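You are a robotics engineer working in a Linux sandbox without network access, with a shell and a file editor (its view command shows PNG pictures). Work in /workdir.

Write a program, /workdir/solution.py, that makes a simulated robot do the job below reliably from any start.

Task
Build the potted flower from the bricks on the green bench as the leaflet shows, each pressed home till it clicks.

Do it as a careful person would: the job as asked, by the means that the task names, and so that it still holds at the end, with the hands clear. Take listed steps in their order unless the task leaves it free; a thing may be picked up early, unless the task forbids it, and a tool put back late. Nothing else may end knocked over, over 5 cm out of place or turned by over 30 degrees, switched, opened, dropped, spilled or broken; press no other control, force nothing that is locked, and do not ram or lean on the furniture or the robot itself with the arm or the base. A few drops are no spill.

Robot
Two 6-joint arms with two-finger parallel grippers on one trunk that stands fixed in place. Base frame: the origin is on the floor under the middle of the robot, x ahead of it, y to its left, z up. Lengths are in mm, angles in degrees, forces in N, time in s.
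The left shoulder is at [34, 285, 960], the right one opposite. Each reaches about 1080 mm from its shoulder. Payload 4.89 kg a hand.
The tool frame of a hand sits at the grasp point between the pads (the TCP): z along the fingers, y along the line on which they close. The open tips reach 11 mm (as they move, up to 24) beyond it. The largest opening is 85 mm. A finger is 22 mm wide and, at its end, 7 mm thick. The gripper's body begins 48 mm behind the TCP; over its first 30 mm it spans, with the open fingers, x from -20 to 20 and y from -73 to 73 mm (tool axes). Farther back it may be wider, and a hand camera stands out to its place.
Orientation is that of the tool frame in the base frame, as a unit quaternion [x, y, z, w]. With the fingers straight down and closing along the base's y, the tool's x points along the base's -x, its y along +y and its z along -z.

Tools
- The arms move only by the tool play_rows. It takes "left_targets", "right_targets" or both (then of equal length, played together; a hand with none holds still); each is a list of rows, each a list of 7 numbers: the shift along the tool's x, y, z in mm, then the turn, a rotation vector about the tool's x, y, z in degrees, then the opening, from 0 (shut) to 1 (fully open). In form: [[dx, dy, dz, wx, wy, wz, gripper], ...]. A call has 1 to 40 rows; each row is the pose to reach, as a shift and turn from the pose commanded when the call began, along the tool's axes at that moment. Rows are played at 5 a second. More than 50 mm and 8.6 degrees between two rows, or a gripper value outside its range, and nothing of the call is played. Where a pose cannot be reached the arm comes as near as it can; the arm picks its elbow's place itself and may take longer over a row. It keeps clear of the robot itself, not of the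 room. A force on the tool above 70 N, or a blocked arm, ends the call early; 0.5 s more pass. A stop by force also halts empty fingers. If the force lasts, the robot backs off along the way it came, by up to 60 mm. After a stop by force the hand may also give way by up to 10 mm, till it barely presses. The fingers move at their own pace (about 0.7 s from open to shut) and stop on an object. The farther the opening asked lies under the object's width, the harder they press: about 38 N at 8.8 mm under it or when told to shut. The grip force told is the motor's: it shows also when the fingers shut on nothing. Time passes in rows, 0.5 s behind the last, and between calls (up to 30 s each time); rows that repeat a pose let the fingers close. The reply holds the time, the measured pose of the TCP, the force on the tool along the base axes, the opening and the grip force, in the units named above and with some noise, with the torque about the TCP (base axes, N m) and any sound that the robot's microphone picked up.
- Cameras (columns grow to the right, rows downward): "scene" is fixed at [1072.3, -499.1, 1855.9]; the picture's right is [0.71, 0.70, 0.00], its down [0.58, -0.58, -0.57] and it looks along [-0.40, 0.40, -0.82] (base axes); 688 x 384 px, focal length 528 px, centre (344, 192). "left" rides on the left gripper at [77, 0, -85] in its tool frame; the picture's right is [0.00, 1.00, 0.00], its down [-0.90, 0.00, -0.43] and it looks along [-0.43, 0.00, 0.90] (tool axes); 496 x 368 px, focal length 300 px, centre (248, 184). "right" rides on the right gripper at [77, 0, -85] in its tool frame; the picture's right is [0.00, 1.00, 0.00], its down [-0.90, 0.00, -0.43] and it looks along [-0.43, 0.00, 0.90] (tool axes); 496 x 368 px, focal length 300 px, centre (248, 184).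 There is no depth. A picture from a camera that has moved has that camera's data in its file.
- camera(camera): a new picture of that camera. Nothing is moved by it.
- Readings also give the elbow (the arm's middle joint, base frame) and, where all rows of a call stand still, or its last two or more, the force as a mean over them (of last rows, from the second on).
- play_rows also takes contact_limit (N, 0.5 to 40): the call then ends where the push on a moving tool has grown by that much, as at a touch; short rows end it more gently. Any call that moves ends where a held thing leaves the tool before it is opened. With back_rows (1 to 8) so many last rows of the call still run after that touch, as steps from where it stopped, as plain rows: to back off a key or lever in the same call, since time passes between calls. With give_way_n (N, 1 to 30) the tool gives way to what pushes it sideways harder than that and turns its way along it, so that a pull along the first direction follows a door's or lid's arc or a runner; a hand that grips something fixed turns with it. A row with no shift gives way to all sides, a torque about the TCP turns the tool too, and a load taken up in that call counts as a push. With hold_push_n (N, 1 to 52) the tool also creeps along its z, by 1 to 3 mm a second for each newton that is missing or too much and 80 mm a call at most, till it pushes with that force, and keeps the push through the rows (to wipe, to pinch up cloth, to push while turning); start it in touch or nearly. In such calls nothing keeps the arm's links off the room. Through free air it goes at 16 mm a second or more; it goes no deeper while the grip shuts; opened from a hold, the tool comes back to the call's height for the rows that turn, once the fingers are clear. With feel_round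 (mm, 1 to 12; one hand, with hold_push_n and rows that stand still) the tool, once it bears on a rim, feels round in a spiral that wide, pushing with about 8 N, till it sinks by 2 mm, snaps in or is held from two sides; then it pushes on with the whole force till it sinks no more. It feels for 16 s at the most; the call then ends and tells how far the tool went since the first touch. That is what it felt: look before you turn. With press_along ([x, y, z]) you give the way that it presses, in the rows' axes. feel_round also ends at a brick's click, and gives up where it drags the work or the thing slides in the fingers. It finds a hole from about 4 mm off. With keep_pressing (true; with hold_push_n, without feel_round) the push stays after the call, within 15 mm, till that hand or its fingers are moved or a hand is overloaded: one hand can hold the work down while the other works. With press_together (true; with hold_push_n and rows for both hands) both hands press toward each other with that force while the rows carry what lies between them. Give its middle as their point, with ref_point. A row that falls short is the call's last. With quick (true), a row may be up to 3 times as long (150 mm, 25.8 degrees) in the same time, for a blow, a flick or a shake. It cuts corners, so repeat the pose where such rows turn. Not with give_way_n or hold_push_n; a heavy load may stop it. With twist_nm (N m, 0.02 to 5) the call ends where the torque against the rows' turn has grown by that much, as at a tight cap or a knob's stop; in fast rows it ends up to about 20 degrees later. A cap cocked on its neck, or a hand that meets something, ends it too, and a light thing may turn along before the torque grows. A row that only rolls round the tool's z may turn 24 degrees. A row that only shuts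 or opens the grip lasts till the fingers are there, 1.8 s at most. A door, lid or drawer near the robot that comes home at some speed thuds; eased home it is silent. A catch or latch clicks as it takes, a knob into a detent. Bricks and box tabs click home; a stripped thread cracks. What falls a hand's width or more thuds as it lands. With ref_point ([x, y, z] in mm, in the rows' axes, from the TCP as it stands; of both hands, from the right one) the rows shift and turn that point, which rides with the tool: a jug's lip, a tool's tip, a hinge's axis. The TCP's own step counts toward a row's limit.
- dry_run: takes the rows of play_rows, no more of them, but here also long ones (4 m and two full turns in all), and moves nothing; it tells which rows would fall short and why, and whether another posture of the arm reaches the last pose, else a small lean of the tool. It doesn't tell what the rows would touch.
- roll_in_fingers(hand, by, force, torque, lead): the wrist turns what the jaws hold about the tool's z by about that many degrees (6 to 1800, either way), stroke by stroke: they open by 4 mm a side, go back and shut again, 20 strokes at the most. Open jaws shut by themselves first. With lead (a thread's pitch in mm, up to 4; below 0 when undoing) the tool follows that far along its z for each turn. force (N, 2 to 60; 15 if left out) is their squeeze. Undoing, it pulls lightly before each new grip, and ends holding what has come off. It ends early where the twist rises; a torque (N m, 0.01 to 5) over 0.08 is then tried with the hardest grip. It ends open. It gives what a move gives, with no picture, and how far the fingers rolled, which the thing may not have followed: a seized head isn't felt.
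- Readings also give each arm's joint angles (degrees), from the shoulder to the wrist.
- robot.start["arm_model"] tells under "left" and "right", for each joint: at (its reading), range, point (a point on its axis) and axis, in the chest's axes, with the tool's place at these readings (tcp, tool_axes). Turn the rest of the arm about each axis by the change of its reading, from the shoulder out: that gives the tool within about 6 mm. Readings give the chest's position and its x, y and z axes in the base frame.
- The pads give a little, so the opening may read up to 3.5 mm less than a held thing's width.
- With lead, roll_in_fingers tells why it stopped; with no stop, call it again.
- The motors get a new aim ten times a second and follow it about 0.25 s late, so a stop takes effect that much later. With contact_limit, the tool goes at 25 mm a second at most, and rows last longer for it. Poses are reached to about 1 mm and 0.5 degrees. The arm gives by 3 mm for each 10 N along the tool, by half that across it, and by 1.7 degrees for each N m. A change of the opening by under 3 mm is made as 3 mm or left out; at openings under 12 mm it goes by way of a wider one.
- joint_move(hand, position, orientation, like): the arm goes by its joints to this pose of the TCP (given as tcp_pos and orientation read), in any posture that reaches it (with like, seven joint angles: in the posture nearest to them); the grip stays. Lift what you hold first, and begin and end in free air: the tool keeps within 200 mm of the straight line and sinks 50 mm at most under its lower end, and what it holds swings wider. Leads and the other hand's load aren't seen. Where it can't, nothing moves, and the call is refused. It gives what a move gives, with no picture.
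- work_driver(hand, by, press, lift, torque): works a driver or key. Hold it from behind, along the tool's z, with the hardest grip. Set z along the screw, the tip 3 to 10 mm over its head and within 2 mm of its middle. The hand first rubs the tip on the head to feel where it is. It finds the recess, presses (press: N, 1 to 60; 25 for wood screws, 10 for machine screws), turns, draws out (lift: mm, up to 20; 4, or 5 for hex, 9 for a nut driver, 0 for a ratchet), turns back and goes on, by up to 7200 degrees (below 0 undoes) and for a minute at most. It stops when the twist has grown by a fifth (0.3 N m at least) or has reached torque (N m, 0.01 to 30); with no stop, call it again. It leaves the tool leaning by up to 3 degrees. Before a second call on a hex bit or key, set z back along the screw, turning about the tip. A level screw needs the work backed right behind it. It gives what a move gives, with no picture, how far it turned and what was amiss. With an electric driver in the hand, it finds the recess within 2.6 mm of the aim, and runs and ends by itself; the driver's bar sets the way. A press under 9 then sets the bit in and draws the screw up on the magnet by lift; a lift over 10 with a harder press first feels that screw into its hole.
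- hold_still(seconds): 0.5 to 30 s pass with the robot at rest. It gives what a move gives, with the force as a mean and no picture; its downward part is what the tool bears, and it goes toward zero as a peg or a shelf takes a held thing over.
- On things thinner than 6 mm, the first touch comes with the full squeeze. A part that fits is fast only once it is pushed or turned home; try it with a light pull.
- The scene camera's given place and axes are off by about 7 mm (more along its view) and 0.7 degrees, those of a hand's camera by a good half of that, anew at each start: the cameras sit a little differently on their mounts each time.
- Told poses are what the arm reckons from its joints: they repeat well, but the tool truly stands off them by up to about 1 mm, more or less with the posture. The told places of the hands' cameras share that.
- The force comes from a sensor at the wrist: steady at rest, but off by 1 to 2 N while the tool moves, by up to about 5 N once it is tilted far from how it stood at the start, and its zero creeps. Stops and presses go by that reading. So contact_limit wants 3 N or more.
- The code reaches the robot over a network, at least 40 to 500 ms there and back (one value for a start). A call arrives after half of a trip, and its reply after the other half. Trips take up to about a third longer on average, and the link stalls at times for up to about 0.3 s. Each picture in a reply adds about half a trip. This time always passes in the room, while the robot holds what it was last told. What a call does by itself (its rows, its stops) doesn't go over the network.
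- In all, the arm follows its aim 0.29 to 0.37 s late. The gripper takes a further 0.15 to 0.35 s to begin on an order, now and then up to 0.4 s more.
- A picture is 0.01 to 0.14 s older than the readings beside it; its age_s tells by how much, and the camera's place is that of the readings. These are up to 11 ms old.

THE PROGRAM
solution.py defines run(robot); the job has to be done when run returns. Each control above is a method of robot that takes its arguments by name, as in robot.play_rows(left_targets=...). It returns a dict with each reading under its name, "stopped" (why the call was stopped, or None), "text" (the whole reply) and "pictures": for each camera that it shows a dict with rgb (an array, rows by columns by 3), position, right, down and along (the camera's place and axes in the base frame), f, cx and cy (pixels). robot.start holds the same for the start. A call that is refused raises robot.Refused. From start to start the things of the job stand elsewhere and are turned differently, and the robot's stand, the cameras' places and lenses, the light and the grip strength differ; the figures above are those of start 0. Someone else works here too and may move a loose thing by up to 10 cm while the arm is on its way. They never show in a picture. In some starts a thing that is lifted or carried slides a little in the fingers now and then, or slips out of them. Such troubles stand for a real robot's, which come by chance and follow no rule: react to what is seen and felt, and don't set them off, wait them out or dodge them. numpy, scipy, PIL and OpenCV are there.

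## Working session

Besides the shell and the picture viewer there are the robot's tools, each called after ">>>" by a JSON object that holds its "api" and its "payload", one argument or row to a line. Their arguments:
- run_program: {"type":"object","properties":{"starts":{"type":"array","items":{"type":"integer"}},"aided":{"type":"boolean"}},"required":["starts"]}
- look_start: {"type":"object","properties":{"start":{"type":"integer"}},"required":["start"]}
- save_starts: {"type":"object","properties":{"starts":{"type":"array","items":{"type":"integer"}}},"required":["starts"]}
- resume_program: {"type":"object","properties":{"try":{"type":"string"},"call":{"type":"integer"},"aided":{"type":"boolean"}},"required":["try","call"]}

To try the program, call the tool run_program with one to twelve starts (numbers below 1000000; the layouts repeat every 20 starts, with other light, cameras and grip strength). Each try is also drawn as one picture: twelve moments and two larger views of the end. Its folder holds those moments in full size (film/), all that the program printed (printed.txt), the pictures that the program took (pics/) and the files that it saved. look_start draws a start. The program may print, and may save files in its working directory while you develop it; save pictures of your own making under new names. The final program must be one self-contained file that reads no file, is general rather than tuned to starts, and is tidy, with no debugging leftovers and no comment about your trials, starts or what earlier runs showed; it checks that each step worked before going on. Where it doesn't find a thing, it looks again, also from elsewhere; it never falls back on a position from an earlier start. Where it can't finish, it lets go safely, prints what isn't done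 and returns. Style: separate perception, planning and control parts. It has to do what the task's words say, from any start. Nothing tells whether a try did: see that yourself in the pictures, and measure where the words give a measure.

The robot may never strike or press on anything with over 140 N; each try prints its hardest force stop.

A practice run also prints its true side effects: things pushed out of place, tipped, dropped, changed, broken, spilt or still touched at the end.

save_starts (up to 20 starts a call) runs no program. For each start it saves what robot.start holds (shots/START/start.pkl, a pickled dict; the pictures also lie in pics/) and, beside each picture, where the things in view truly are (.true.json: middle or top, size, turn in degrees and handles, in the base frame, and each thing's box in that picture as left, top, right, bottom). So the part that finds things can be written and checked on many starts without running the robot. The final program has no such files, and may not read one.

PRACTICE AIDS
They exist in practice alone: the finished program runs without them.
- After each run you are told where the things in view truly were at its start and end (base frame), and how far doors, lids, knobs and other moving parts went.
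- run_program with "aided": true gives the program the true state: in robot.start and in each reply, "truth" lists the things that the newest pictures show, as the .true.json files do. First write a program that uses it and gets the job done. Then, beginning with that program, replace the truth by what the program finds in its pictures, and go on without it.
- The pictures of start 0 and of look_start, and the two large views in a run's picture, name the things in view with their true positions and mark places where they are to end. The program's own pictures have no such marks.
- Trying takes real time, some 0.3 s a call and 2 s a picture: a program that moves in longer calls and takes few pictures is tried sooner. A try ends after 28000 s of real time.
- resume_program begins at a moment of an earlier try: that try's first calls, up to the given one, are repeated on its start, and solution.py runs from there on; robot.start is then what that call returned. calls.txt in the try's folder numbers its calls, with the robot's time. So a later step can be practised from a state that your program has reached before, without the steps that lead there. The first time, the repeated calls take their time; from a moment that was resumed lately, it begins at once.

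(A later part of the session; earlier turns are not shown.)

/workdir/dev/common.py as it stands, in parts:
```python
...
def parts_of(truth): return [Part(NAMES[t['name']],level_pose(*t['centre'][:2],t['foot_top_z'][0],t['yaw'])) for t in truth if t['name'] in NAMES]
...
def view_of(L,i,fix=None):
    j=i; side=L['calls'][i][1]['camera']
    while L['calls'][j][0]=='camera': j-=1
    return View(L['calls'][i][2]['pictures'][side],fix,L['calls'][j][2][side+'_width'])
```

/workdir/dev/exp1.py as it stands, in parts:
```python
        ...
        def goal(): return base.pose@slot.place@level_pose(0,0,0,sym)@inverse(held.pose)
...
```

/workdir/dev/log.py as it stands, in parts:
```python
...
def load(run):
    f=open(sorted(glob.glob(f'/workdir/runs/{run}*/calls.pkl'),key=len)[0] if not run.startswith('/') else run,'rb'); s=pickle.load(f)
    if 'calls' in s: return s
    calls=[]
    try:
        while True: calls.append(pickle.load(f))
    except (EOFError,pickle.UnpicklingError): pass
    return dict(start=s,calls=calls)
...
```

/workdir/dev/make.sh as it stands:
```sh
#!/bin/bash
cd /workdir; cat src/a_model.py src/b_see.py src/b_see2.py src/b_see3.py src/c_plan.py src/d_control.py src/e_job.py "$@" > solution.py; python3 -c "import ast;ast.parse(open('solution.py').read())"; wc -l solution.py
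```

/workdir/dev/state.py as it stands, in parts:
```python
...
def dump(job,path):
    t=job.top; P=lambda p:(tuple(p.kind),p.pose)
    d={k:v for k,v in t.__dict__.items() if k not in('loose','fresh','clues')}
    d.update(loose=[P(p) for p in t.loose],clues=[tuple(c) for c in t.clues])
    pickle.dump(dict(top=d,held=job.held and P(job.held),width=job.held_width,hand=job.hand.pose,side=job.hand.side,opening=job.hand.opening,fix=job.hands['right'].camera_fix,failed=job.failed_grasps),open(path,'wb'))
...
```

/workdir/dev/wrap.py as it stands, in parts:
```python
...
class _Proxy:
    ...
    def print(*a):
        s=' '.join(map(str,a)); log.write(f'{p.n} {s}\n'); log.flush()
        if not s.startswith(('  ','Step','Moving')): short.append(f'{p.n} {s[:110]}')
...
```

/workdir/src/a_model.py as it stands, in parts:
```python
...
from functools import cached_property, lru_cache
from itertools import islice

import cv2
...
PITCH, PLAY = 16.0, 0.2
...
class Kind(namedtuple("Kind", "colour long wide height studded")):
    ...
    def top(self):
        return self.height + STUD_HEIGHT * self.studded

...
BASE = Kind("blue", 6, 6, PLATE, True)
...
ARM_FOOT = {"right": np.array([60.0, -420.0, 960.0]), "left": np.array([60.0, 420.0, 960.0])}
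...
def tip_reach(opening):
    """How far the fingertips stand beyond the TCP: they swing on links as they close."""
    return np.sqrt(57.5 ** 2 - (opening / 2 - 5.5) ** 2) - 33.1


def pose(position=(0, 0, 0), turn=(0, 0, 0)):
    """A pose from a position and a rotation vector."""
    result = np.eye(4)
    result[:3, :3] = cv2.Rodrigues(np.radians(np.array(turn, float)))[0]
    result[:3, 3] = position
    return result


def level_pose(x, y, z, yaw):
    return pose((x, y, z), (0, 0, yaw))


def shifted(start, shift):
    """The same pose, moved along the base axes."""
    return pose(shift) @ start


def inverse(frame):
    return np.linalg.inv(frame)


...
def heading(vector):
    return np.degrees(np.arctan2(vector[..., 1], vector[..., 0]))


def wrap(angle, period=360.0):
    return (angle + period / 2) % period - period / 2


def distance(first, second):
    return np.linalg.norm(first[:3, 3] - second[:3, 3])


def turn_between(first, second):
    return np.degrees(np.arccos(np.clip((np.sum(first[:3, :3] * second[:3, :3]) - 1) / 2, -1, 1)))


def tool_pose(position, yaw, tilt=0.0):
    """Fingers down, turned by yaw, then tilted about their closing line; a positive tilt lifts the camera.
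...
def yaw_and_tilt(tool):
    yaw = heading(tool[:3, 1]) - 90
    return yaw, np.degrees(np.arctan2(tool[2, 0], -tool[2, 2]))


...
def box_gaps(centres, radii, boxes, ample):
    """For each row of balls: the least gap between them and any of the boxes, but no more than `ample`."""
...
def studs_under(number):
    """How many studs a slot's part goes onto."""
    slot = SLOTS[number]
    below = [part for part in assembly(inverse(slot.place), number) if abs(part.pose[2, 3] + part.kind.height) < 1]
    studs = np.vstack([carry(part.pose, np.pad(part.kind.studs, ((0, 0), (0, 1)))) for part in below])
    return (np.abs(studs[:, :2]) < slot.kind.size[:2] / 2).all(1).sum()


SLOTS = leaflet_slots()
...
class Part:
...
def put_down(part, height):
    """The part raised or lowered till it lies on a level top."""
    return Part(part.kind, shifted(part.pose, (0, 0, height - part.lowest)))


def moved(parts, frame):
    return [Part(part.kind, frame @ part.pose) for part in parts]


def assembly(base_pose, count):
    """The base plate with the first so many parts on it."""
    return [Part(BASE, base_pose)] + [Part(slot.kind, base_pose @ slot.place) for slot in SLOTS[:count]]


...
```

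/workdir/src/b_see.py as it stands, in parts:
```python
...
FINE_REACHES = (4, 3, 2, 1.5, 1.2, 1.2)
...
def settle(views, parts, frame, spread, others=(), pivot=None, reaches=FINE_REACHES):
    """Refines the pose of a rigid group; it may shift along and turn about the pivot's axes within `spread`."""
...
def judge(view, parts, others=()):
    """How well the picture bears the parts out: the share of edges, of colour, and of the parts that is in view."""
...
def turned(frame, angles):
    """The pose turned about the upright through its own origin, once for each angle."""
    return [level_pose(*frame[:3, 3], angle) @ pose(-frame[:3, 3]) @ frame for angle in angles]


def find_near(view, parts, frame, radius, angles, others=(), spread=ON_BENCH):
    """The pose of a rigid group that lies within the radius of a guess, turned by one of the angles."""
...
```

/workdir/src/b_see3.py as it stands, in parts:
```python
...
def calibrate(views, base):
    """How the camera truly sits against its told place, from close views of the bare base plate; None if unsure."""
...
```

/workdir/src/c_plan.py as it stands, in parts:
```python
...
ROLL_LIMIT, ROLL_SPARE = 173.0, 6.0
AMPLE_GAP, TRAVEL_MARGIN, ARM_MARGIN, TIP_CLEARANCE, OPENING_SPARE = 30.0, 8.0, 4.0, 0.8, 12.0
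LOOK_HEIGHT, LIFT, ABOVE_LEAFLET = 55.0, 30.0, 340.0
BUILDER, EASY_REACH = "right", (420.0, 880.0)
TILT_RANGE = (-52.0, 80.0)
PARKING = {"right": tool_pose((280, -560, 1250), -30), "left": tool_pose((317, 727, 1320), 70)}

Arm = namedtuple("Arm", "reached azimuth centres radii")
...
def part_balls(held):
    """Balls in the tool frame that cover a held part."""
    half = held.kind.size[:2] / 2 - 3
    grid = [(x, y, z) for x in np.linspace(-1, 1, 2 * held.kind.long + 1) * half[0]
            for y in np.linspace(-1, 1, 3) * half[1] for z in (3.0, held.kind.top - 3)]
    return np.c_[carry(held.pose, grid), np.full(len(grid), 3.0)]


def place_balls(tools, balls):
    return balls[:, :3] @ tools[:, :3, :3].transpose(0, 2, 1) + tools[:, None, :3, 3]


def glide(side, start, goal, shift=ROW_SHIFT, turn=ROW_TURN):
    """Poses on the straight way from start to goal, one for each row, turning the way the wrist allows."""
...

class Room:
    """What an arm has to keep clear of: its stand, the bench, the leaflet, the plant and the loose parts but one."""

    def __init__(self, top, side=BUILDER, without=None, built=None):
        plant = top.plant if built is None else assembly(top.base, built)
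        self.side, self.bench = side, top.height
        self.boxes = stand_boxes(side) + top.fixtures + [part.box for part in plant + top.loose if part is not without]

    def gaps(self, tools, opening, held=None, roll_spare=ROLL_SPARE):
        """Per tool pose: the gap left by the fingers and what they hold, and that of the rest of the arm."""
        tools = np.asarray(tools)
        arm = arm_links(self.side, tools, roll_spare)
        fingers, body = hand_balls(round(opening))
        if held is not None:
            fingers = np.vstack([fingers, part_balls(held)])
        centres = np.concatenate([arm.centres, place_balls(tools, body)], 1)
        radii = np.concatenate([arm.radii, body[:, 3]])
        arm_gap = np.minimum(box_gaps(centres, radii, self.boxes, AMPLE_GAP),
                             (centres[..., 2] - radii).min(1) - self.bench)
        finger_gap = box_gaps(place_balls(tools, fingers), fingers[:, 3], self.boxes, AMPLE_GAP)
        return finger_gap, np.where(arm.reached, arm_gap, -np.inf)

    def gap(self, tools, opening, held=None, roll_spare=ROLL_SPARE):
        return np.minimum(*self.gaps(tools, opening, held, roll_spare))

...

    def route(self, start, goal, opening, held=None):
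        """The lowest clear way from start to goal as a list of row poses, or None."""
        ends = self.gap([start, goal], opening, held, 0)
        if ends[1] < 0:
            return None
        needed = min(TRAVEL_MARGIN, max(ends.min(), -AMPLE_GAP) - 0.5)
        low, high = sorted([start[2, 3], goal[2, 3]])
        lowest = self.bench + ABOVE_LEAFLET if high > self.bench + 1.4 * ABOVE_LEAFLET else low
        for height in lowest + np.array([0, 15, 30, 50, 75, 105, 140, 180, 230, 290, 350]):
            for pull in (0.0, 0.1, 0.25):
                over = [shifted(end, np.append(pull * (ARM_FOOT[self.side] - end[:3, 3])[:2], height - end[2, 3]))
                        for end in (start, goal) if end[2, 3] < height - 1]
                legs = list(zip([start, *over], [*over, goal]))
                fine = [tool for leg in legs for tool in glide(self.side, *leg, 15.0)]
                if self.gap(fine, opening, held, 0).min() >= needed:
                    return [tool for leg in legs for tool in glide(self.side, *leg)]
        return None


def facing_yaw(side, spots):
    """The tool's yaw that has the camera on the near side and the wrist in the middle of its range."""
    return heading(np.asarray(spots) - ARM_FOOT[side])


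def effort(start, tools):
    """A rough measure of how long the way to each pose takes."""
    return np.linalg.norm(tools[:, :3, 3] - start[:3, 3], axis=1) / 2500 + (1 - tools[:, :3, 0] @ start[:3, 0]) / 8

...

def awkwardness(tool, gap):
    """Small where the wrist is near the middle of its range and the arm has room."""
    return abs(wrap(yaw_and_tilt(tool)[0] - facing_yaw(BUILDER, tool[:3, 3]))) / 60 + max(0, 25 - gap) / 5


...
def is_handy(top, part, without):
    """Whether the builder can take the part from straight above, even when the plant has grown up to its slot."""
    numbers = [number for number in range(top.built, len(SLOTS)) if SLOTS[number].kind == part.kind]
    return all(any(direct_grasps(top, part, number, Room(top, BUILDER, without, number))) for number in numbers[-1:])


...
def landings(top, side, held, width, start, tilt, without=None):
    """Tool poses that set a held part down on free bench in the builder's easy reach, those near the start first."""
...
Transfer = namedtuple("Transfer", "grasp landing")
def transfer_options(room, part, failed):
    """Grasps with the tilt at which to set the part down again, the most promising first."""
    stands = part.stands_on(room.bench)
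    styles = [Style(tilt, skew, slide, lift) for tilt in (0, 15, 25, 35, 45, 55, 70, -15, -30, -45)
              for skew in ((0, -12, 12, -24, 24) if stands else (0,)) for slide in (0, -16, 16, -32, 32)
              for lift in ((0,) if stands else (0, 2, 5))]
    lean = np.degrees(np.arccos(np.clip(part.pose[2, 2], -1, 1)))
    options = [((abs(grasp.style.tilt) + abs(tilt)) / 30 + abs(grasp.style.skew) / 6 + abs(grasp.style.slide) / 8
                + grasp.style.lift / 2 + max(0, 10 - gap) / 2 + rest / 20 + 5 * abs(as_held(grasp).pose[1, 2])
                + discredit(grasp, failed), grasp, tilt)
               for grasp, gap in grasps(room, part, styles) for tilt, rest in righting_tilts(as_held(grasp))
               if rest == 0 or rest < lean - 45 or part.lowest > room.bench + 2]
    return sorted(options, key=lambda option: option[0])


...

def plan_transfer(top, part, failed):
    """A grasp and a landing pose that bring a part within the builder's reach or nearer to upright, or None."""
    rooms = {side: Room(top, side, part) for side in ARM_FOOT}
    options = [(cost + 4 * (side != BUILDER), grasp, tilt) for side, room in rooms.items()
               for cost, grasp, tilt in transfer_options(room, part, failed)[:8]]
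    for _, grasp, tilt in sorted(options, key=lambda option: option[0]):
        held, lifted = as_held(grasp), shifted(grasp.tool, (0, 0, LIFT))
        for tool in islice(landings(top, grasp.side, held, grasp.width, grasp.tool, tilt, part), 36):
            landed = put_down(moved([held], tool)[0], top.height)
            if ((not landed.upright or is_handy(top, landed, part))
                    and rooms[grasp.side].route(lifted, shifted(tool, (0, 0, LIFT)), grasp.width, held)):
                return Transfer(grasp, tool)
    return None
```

```bash
cd /workdir; python3 - <<'E'
p='src/c_plan.py'; s=open(p).read()
s=s.replace('''        arm_gap = np.minimum(box_gaps(centres, radii, self.boxes, AMPLE_GAP),
                             (centres[..., 2] - radii).min(1) - self.bench)
        finger_gap = box_gaps(place_balls(tools, fingers), fingers[:, 3], self.boxes, AMPLE_GAP)
        return finger_gap, np.where(arm.reached, arm_gap, -np.inf)
''','''        is_possible = arm.reached & ((centres[..., 2] - radii).min(1) > self.bench + BENCH_MARGIN)
        finger_gap = box_gaps(place_balls(tools, fingers), fingers[:, 3], self.boxes, AMPLE_GAP)
        return finger_gap, np.where(is_possible, box_gaps(centres, radii, self.boxes, AMPLE_GAP), -np.inf)
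''')
s=s.replace("AMPLE_GAP, TRAVEL_MARGIN, ARM_MARGIN, TIP_CLEARANCE, OPENING_SPARE = 30.0, 8.0, 4.0, 0.8, 12.0\n","AMPLE_GAP, TRAVEL_MARGIN, ARM_MARGIN, BENCH_MARGIN = 30.0, 8.0, 4.0, 3.0\nTIP_CLEARANCE, OPENING_SPARE = 0.8, 12.0\n")
a=s.index("    def route(self"); b=s.index("def facing_yaw")
s=s[:a]+'''    def route(self, start, goal, opening, held=None):
        """The lowest clear way from start to goal as a list of row poses, or None."""
        ends, known = self.gap([start, goal], opening, held, 0), {}

        def is_clear(*stops):
            for first, second in pairwise(stops):
                leg = first.tobytes() + second.tobytes()
                if leg not in known:
                    known[leg] = self.gap(glide(self.side, first, second, 15.0), opening, held, 0).min()
                if first is not second and known[leg] < min(margin, max(ends.min(), -AMPLE_GAP) - 0.5):
                    return False
            return True

        low, high = sorted([start[2, 3], goal[2, 3]])
        lowest = self.bench + ABOVE_LEAFLET if high > self.bench + 1.4 * ABOVE_LEAFLET else low
        for margin, rise in product((TRAVEL_MARGIN, 1.0) if ends[1] >= 0 else (), ROUTE_RISES):
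            ups = islice((up for up in overhead(self.side, start, lowest + rise) if is_clear(start, up)), 2)
            downs = islice((down for down in overhead(self.side, goal, lowest + rise) if is_clear(down, goal)), 2)
            for up, down in product(ups, downs):
                for stops in ((up, down), (up, swung_out(self.side, up, down), down)):
                    if is_clear(*stops):
                        legs = [leg for leg in pairwise((start, *stops, goal)) if leg[0] is not leg[1]]
                        return [tool for leg in legs for tool in glide(self.side, *leg)]
        return None


'''+s[b:]
s=s.replace('''class Room:
''','''def overhead(side, tool, height):
    """Poses at that height over the tool: straight above, drawn toward the arm's foot, or turned a little."""
    if tool[2, 3] > height - 1:
        return [tool]
    above, (yaw, tilt) = np.append(tool[:2, 3], height), yaw_and_tilt(tool)
    inward = (ARM_FOOT[side] - above) * (1, 1, 0)
    return [tool_pose(above + pull * inward, yaw + turn, tilt)
            for pull, turn in ((0, 0), (0.1, 0), (0.25, 0), (0.05, -25), (0.05, 25))]


def swung_out(side, start, goal):
    """The pose half way between two, moved away from the arm's foot so that the way bends round it."""
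    way = [start, *glide(side, start, goal)]
    middle = way[len(way) // 2]
    outward = (middle[:3, 3] - ARM_FOOT[side]) * (1, 1, 0)
    return shifted(middle, outward / np.linalg.norm(outward) * distance(start, goal) / 6)


class Room:
''')
s=s.replace("TILT_RANGE = (-52.0, 80.0)\n","TILT_RANGE = (-52.0, 80.0)\nROUTE_RISES = (0, 15, 30, 50, 75, 105, 140, 180, 230, 290, 350)\n")
s=s.replace("for skew in ((0, -12, 12, -24, 24) if stands else (0,)) for slide in (0, -16, 16, -32, 32)\n              for lift in ((0,) if stands else (0, 2, 5))]",
"for skew in ((0, -12, 12, -24, 24, -36, 36) if stands else (0, -20, 20))\n              for slide in (0, -16, 16, -32, 32) for lift in ((0,) if stands else (0, 2, 5))]")
a=s.index("        for tool in islice(landings(top, grasp.side"); b=s.index("    return None\n",a)
s=s[:a]+'''        tools = islice(landings(top, grasp.side, held, grasp.width, grasp.tool, tilt, part), 36)
        for tool in islice((tool for tool in tools if lands_well(top, moved([held], tool)[0], part)), 4):
            if rooms[grasp.side].route(lifted, shifted(tool, (0, 0, LIFT)), grasp.width, held):
                return Transfer(grasp, tool)
'''+s[b:]
s=s.replace('''def plan_transfer(''','''def lands_well(top, part, without):
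    """Whether a part that is set down so can be taken from there, or else has yet to be turned upright anyway."""
    return not part.upright or is_handy(top, put_down(part, top.height), without)


def plan_transfer(''')
s=s.replace('''def awkwardness(''','''def lies_in_slot(top, part):
    """Whether a loose part sits over the studs of the next slot, so that it only has to be pressed."""
    slot = SLOTS[top.built]
    offset = inverse(top.base @ slot.place) @ part.pose
    return (part.kind == slot.kind and np.hypot(*offset[:2, 3]) < 2 and abs(offset[2, 3] - 2) < 4.5
            and offset[2, 2] > 0.99 and abs(wrap(heading(offset[:3, 0]), slot.kind.symmetry)) < 4)


def touches_plant(top, part, within):
    balls = part_balls(part)
    return box_gaps(balls[None, :, :3], balls[:, 3], [other.box for other in top.plant], AMPLE_GAP)[0] < within


def pressing_poses(top, start):
    """Poses of the shut fingertips on the part in the next slot: its middle, then those ends that are borne."""
    slot = SLOTS[top.built]
    frame = top.base @ slot.place @ pose((0, 0, slot.kind.top + tip_reach(0)))
    tools = tool_pose(frame[:3, 3], heading(frame[:3, 0]) + np.arange(0, 360, 90))
    gaps = Room(top).gaps(tools, 0)[1]
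    tool = min(zip(tools, gaps), key=lambda way: awkwardness(*way) + turn_between(start, way[0]) / 100)[0]
    return [shifted(tool, frame[:3, 0] * x) for x in ((0, -PITCH, PITCH) if studs_under(top.built) > 4 else (0, 0))]


def awkwardness(''')
open(p,'w').write(s)
p='src/a_model.py'; s=open(p).read()
s=s.replace("from itertools import islice\n","from itertools import islice, pairwise, product\n")
open(p,'w').write(s)
E
cat dev/t_plan.py | head -60; cat > dev/t_conf.py <<'E'
import sys; sys.path.insert(0,'/workdir/dev')
from common import *
from log import load
import re
def calib(L,run):
    f=f'/tmp/fix_{run}.pkl'
    if not os.path.exists(f):
        cams=[i for i,c in enumerate(L['calls']) if c[0]=='camera' and c[1]['camera']=='right']
        k=next(i for i,c in enumerate(L['calls']) if 'contact_limit' in c[1])
        base=[p for i in cams if i<k for p in parts_of(L['calls'][i][2]['truth']) if p.kind==BASE][-1].pose
        h=L['calls'][k][2]['right_tcp_pos'][2]-tip_reach(0); base[2,3]=h
        pickle.dump((calibrate([view_of(L,i) for i in cams if i<k][-7:],base),h),open(f,'wb'))
    return pickle.load(open(f,'rb'))
if __name__=='__main__':
  for run in sys.argv[1:]:
    L=load(run); fix,h=calib(L,run); n=0; out=[]
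    for l in open(f'/workdir/runs/{run}/log.txt'):
        if ' Step ' not in l: continue
        n+=1; i=int(l.split()[0])-1
        while L['calls'][i-2][0]=='camera' or L['calls'][i-3][0]=='camera' and L['calls'][i-1][0]!='camera' and L['calls'][i-2][0]!='camera' and 'targets' in str(L['calls'][i-2][1]) and False: i-=2
        v=view_of(L,i,fix); T=parts_of([t for j in (i,) for t in L['calls'][j][2]['truth']]); b=[p for p in T if p.kind==BASE]
        if not b: out.append('nobase'); continue
        model=assembly(np.eye(4),n); best=None
        for a in (0,90):
            g=level_pose(*b[0].pose[:2,3],h,heading(b[0].pose[:3,0])+a)
            for a2 in (0,180):
                f=find_near(v,model,turned(g,[a2])[0],4,(0,)); e=judge(v,moved(model,f)); e=e.edges+e.colour
                if best is None or e>best[0]: best=e,f
        plant=moved(model,best[1]); last=plant[-1]
        f=settle([v],[Part(last.kind,np.eye(4))],last.pose,(0.7,0.7,3,1,1,0.7),plant[:-1],reaches=(7,5)+FINE_REACHES)
        o=inverse(last.pose)@f
        out.append(f'{n}:{judge(v,[last],plant[:-1]).edges:.2f}/{judge(v,[Part(last.kind,f)],plant[:-1]).edges:.2f} z{o[2,3]:.1f} xy{np.hypot(*o[:2,3]):.1f} t{np.degrees(np.arccos(o[2,2])):.1f}')
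    print(run,' | '.join(out))
E
python3 dev/t_conf.py 011_start0 012_start0 012_start2 012_start1 012_start5 012_start13
```

```text
exec(open('/workdir/dev/common.py').read())
from layouts import things
LF=json.load(open('/workdir/dev/leaf2.json'))
def world(s):
    top=Worktop();P=parts_of(things(s));top.base=[p for p in P if p.kind==BASE][0].pose;top.loose=[p for p in P if p.kind!=BASE]
    l=LF[str(s)];top.leaflet=level_pose(l[0],l[1],740,l[2]);top.leaflet_margin=8
    top.note_bench(View(pickle.load(open(f'/workdir/shots/{s}/start.pkl','rb'))['pictures']['scene']))
    return top
if __name__=='__main__':
  for s in map(int,sys.argv[1:]) if sys.argv[1:] else range(20):
    top=world(s);t=time.time();orient_base(top);o=''
    for p in list(top.loose):
        if not is_handy(top,p,p):
            r=plan_transfer(top,p,[])
            if r is None: o+=f' [NONE {p.kind} {p.middle.round()}]';continue
            g,tool=r;q=moved([as_held(g)],tool)[0];room=Room(top,g.side,p)
            r1=room.route(PARKING[g.side],shifted(g.tool,(0,0,55)),g.opening);r2=room.route(shifted(g.tool,(0,0,30)),shifted(tool,(0,0,30)),g.width,as_held(g))
            o+=f' [{str(p.kind)[:-6]} {p.middle[:2].round()} {g.side[0]} {tuple(g.style)[:3]} -> {q.middle[:2].round()} {r1 and len(r1)} {r2 and len(r2)}]';top.loose.remove(p);top.loose.append(q)
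    cs=[]
    for n,sl in enumerate(SLOTS):
        op=[x for p in top.loose if p.kind==sl.kind for x in direct_grasps(top,p,n,Room(top,'right',p))]
        if op: c,g=min(op,key=lambda x:x[0]);top.loose.remove(g.part);cs.append(round(c))
        else: cs.append(None if any(p.kind==sl.kind for p in top.loose) else '-')
        top.built+=1
    print(s,round(time.time()-t),o,cs,flush=True)
011_start0 1:0.98/0.98 z0.6 xy0.1 t0.2 | 2:0.96/0.96 z0.2 xy0.1 t0.0 | 3:0.71/0.97 z3.4 xy0.1 t0.1 | 4:0.62/0.80 z0.0 xy0.3 t0.8
012_start0 1:0.98/0.98 z0.4 xy0.1 t0.0 | 2:0.96/0.98 z0.3 xy0.1 t0.1 | 3:0.93/0.92 z0.4 xy0.1 t0.1 | 4:0.83/0.83 z0.4 xy0.2 t0.2 | 5:0.88/0.86 z-0.3 xy0.1 t0.2 | 6:0.89/0.87 z0.8 xy0.1 t0.2 | 7:0.93/0.95 z0.6 xy0.1 t0.1 | 8:0.98/0.98 z0.3 xy0.1 t0.2 | 9:0.88/0.87 z0.5 xy0.1 t0.2 | 10:0.95/0.97 z0.6 xy0.2 t0.2 | 11:0.97/0.97 z0.3 xy0.1 t0.0 | 12:0.95/0.96 z0.6 xy0.3 t0.3 | 13:0.95/0.96 z0.3 xy0.1 t0.1 | 14:0.77/0.93 z0.5 xy0.4 t0.2 | 15:0.43/1.00 z1.2 xy0.7 t0.4
012_start2 1:0.97/0.97 z0.6 xy0.2 t0.1 | 2:0.98/0.98 z-0.1 xy0.1 t0.4 | 3:0.86/0.93 z0.9 xy0.3 t0.5 | 4:0.64/0.81 z-0.0 xy0.4 t0.7 | 5:0.92/0.91 z-0.2 xy0.1 t0.1 | 6:0.88/0.89 z0.2 xy0.1 t0.1 | 7:0.87/0.94 z1.1 xy0.1 t0.1 | 8:0.95/0.96 z0.5 xy0.1 t0.5 | 9:0.88/0.86 z0.7 xy0.1 t0.1 | 10:0.95/0.95 z1.0 xy0.2 t0.3 | 11:0.97/0.98 z0.6 xy0.2 t0.0 | 12:0.93/0.94 z0.7 xy0.2 t0.1 | 13:0.95/0.95 z-0.2 xy0.1 t0.1 | 14:0.60/0.91 z1.2 xy0.6 t0.5 | 15:0.26/1.00 z1.5 xy0.7 t0.3
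012_start1 1:0.95/0.96 z0.5 xy0.2 t0.2 | 2:0.97/0.97 z0.2 xy0.0 t0.2 | 3:0.91/0.92 z0.6 xy0.2 t0.1 | 4:0.80/0.80 z0.3 xy0.2 t0.0 | 5:0.84/0.82 z-0.2 xy0.2 t0.3 | 6:0.83/0.83 z-0.1 xy0.1 t0.2 | 7:0.92/0.91 z0.6 xy0.3 t0.4 | 8:0.91/0.91 z0.3 xy0.2 t0.1 | 9:0.83/0.83 z0.7 xy0.3 t0.2 | 10:0.92/0.92 z0.7 xy0.3 t0.1 | 11:0.95/0.94 z0.6 xy0.2 t0.2 | 12:0.91/0.92 z0.9 xy0.3 t0.3 | 13:0.87/0.92 z2.2 xy0.2 t0.2 | 14:0.78/0.86 z0.8 xy0.2 t0.3 | 15:1.00/1.00 z1.2 xy0.2 t0.2
012_start5 1:0.97/0.97 z0.9 xy0.3 t0.1 | 2:0.94/0.94 z0.6 xy0.1 t0.2 | 3:0.90/0.90 z0.4 xy0.2 t0.2 | 4:0.79/0.78 z0.5 xy0.2 t0.1 | 5:0.83/0.82 z-0.5 xy0.1 t0.2 | 6:0.84/0.83 z-0.2 xy0.2 t0.2 | 7:0.86/0.94 z0.7 xy0.3 t0.4 | 8:0.96/0.95 z0.6 xy0.2 t0.3 | 9:0.87/0.89 z0.8 xy0.2 t0.1 | 10:0.93/0.93 z0.4 xy0.2 t0.3 | 11:0.95/0.95 z0.8 xy0.2 t0.2 | 12:0.95/0.94 z1.2 xy0.4 t0.2 | 13:0.96/0.96 z-0.4 xy0.1 t0.1 | 14:0.71/0.87 z0.7 xy0.4 t0.4 | 15:1.00/1.00 z0.8 xy0.2 t0.1
012_start13 1:0.59/0.70 z-1.8 xy0.1 t0.4 | 2:0.70/0.78 z-1.2 xy0.3 t0.9 | 3:0.57/0.69 z-1.8 xy0.0 t0.3 | 4:0.38/0.50 z-0.8 xy1.1 t0.8 | 5:0.61/0.61 z0.6 xy0.3 t0.6 | 6:0.57/0.56 z-0.3 xy0.1 t0.1 | 7:0.49/0.77 z-3.1 xy0.4 t0.4 | 8:0.47/0.72 z-2.3 xy0.9 t0.5 | 9:0.38/0.83 z-3.9 xy0.6 t0.4 | 10:0.31/0.96 z-5.9 xy0.8 t0.7 | 11:0.39/0.96 z-4.7 xy0.6 t0.5 | 12:0.35/0.87 z-3.6 xy0.4 t0.4 | 13:0.24/0.96 z-5.0 xy0.5 t0.3
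```

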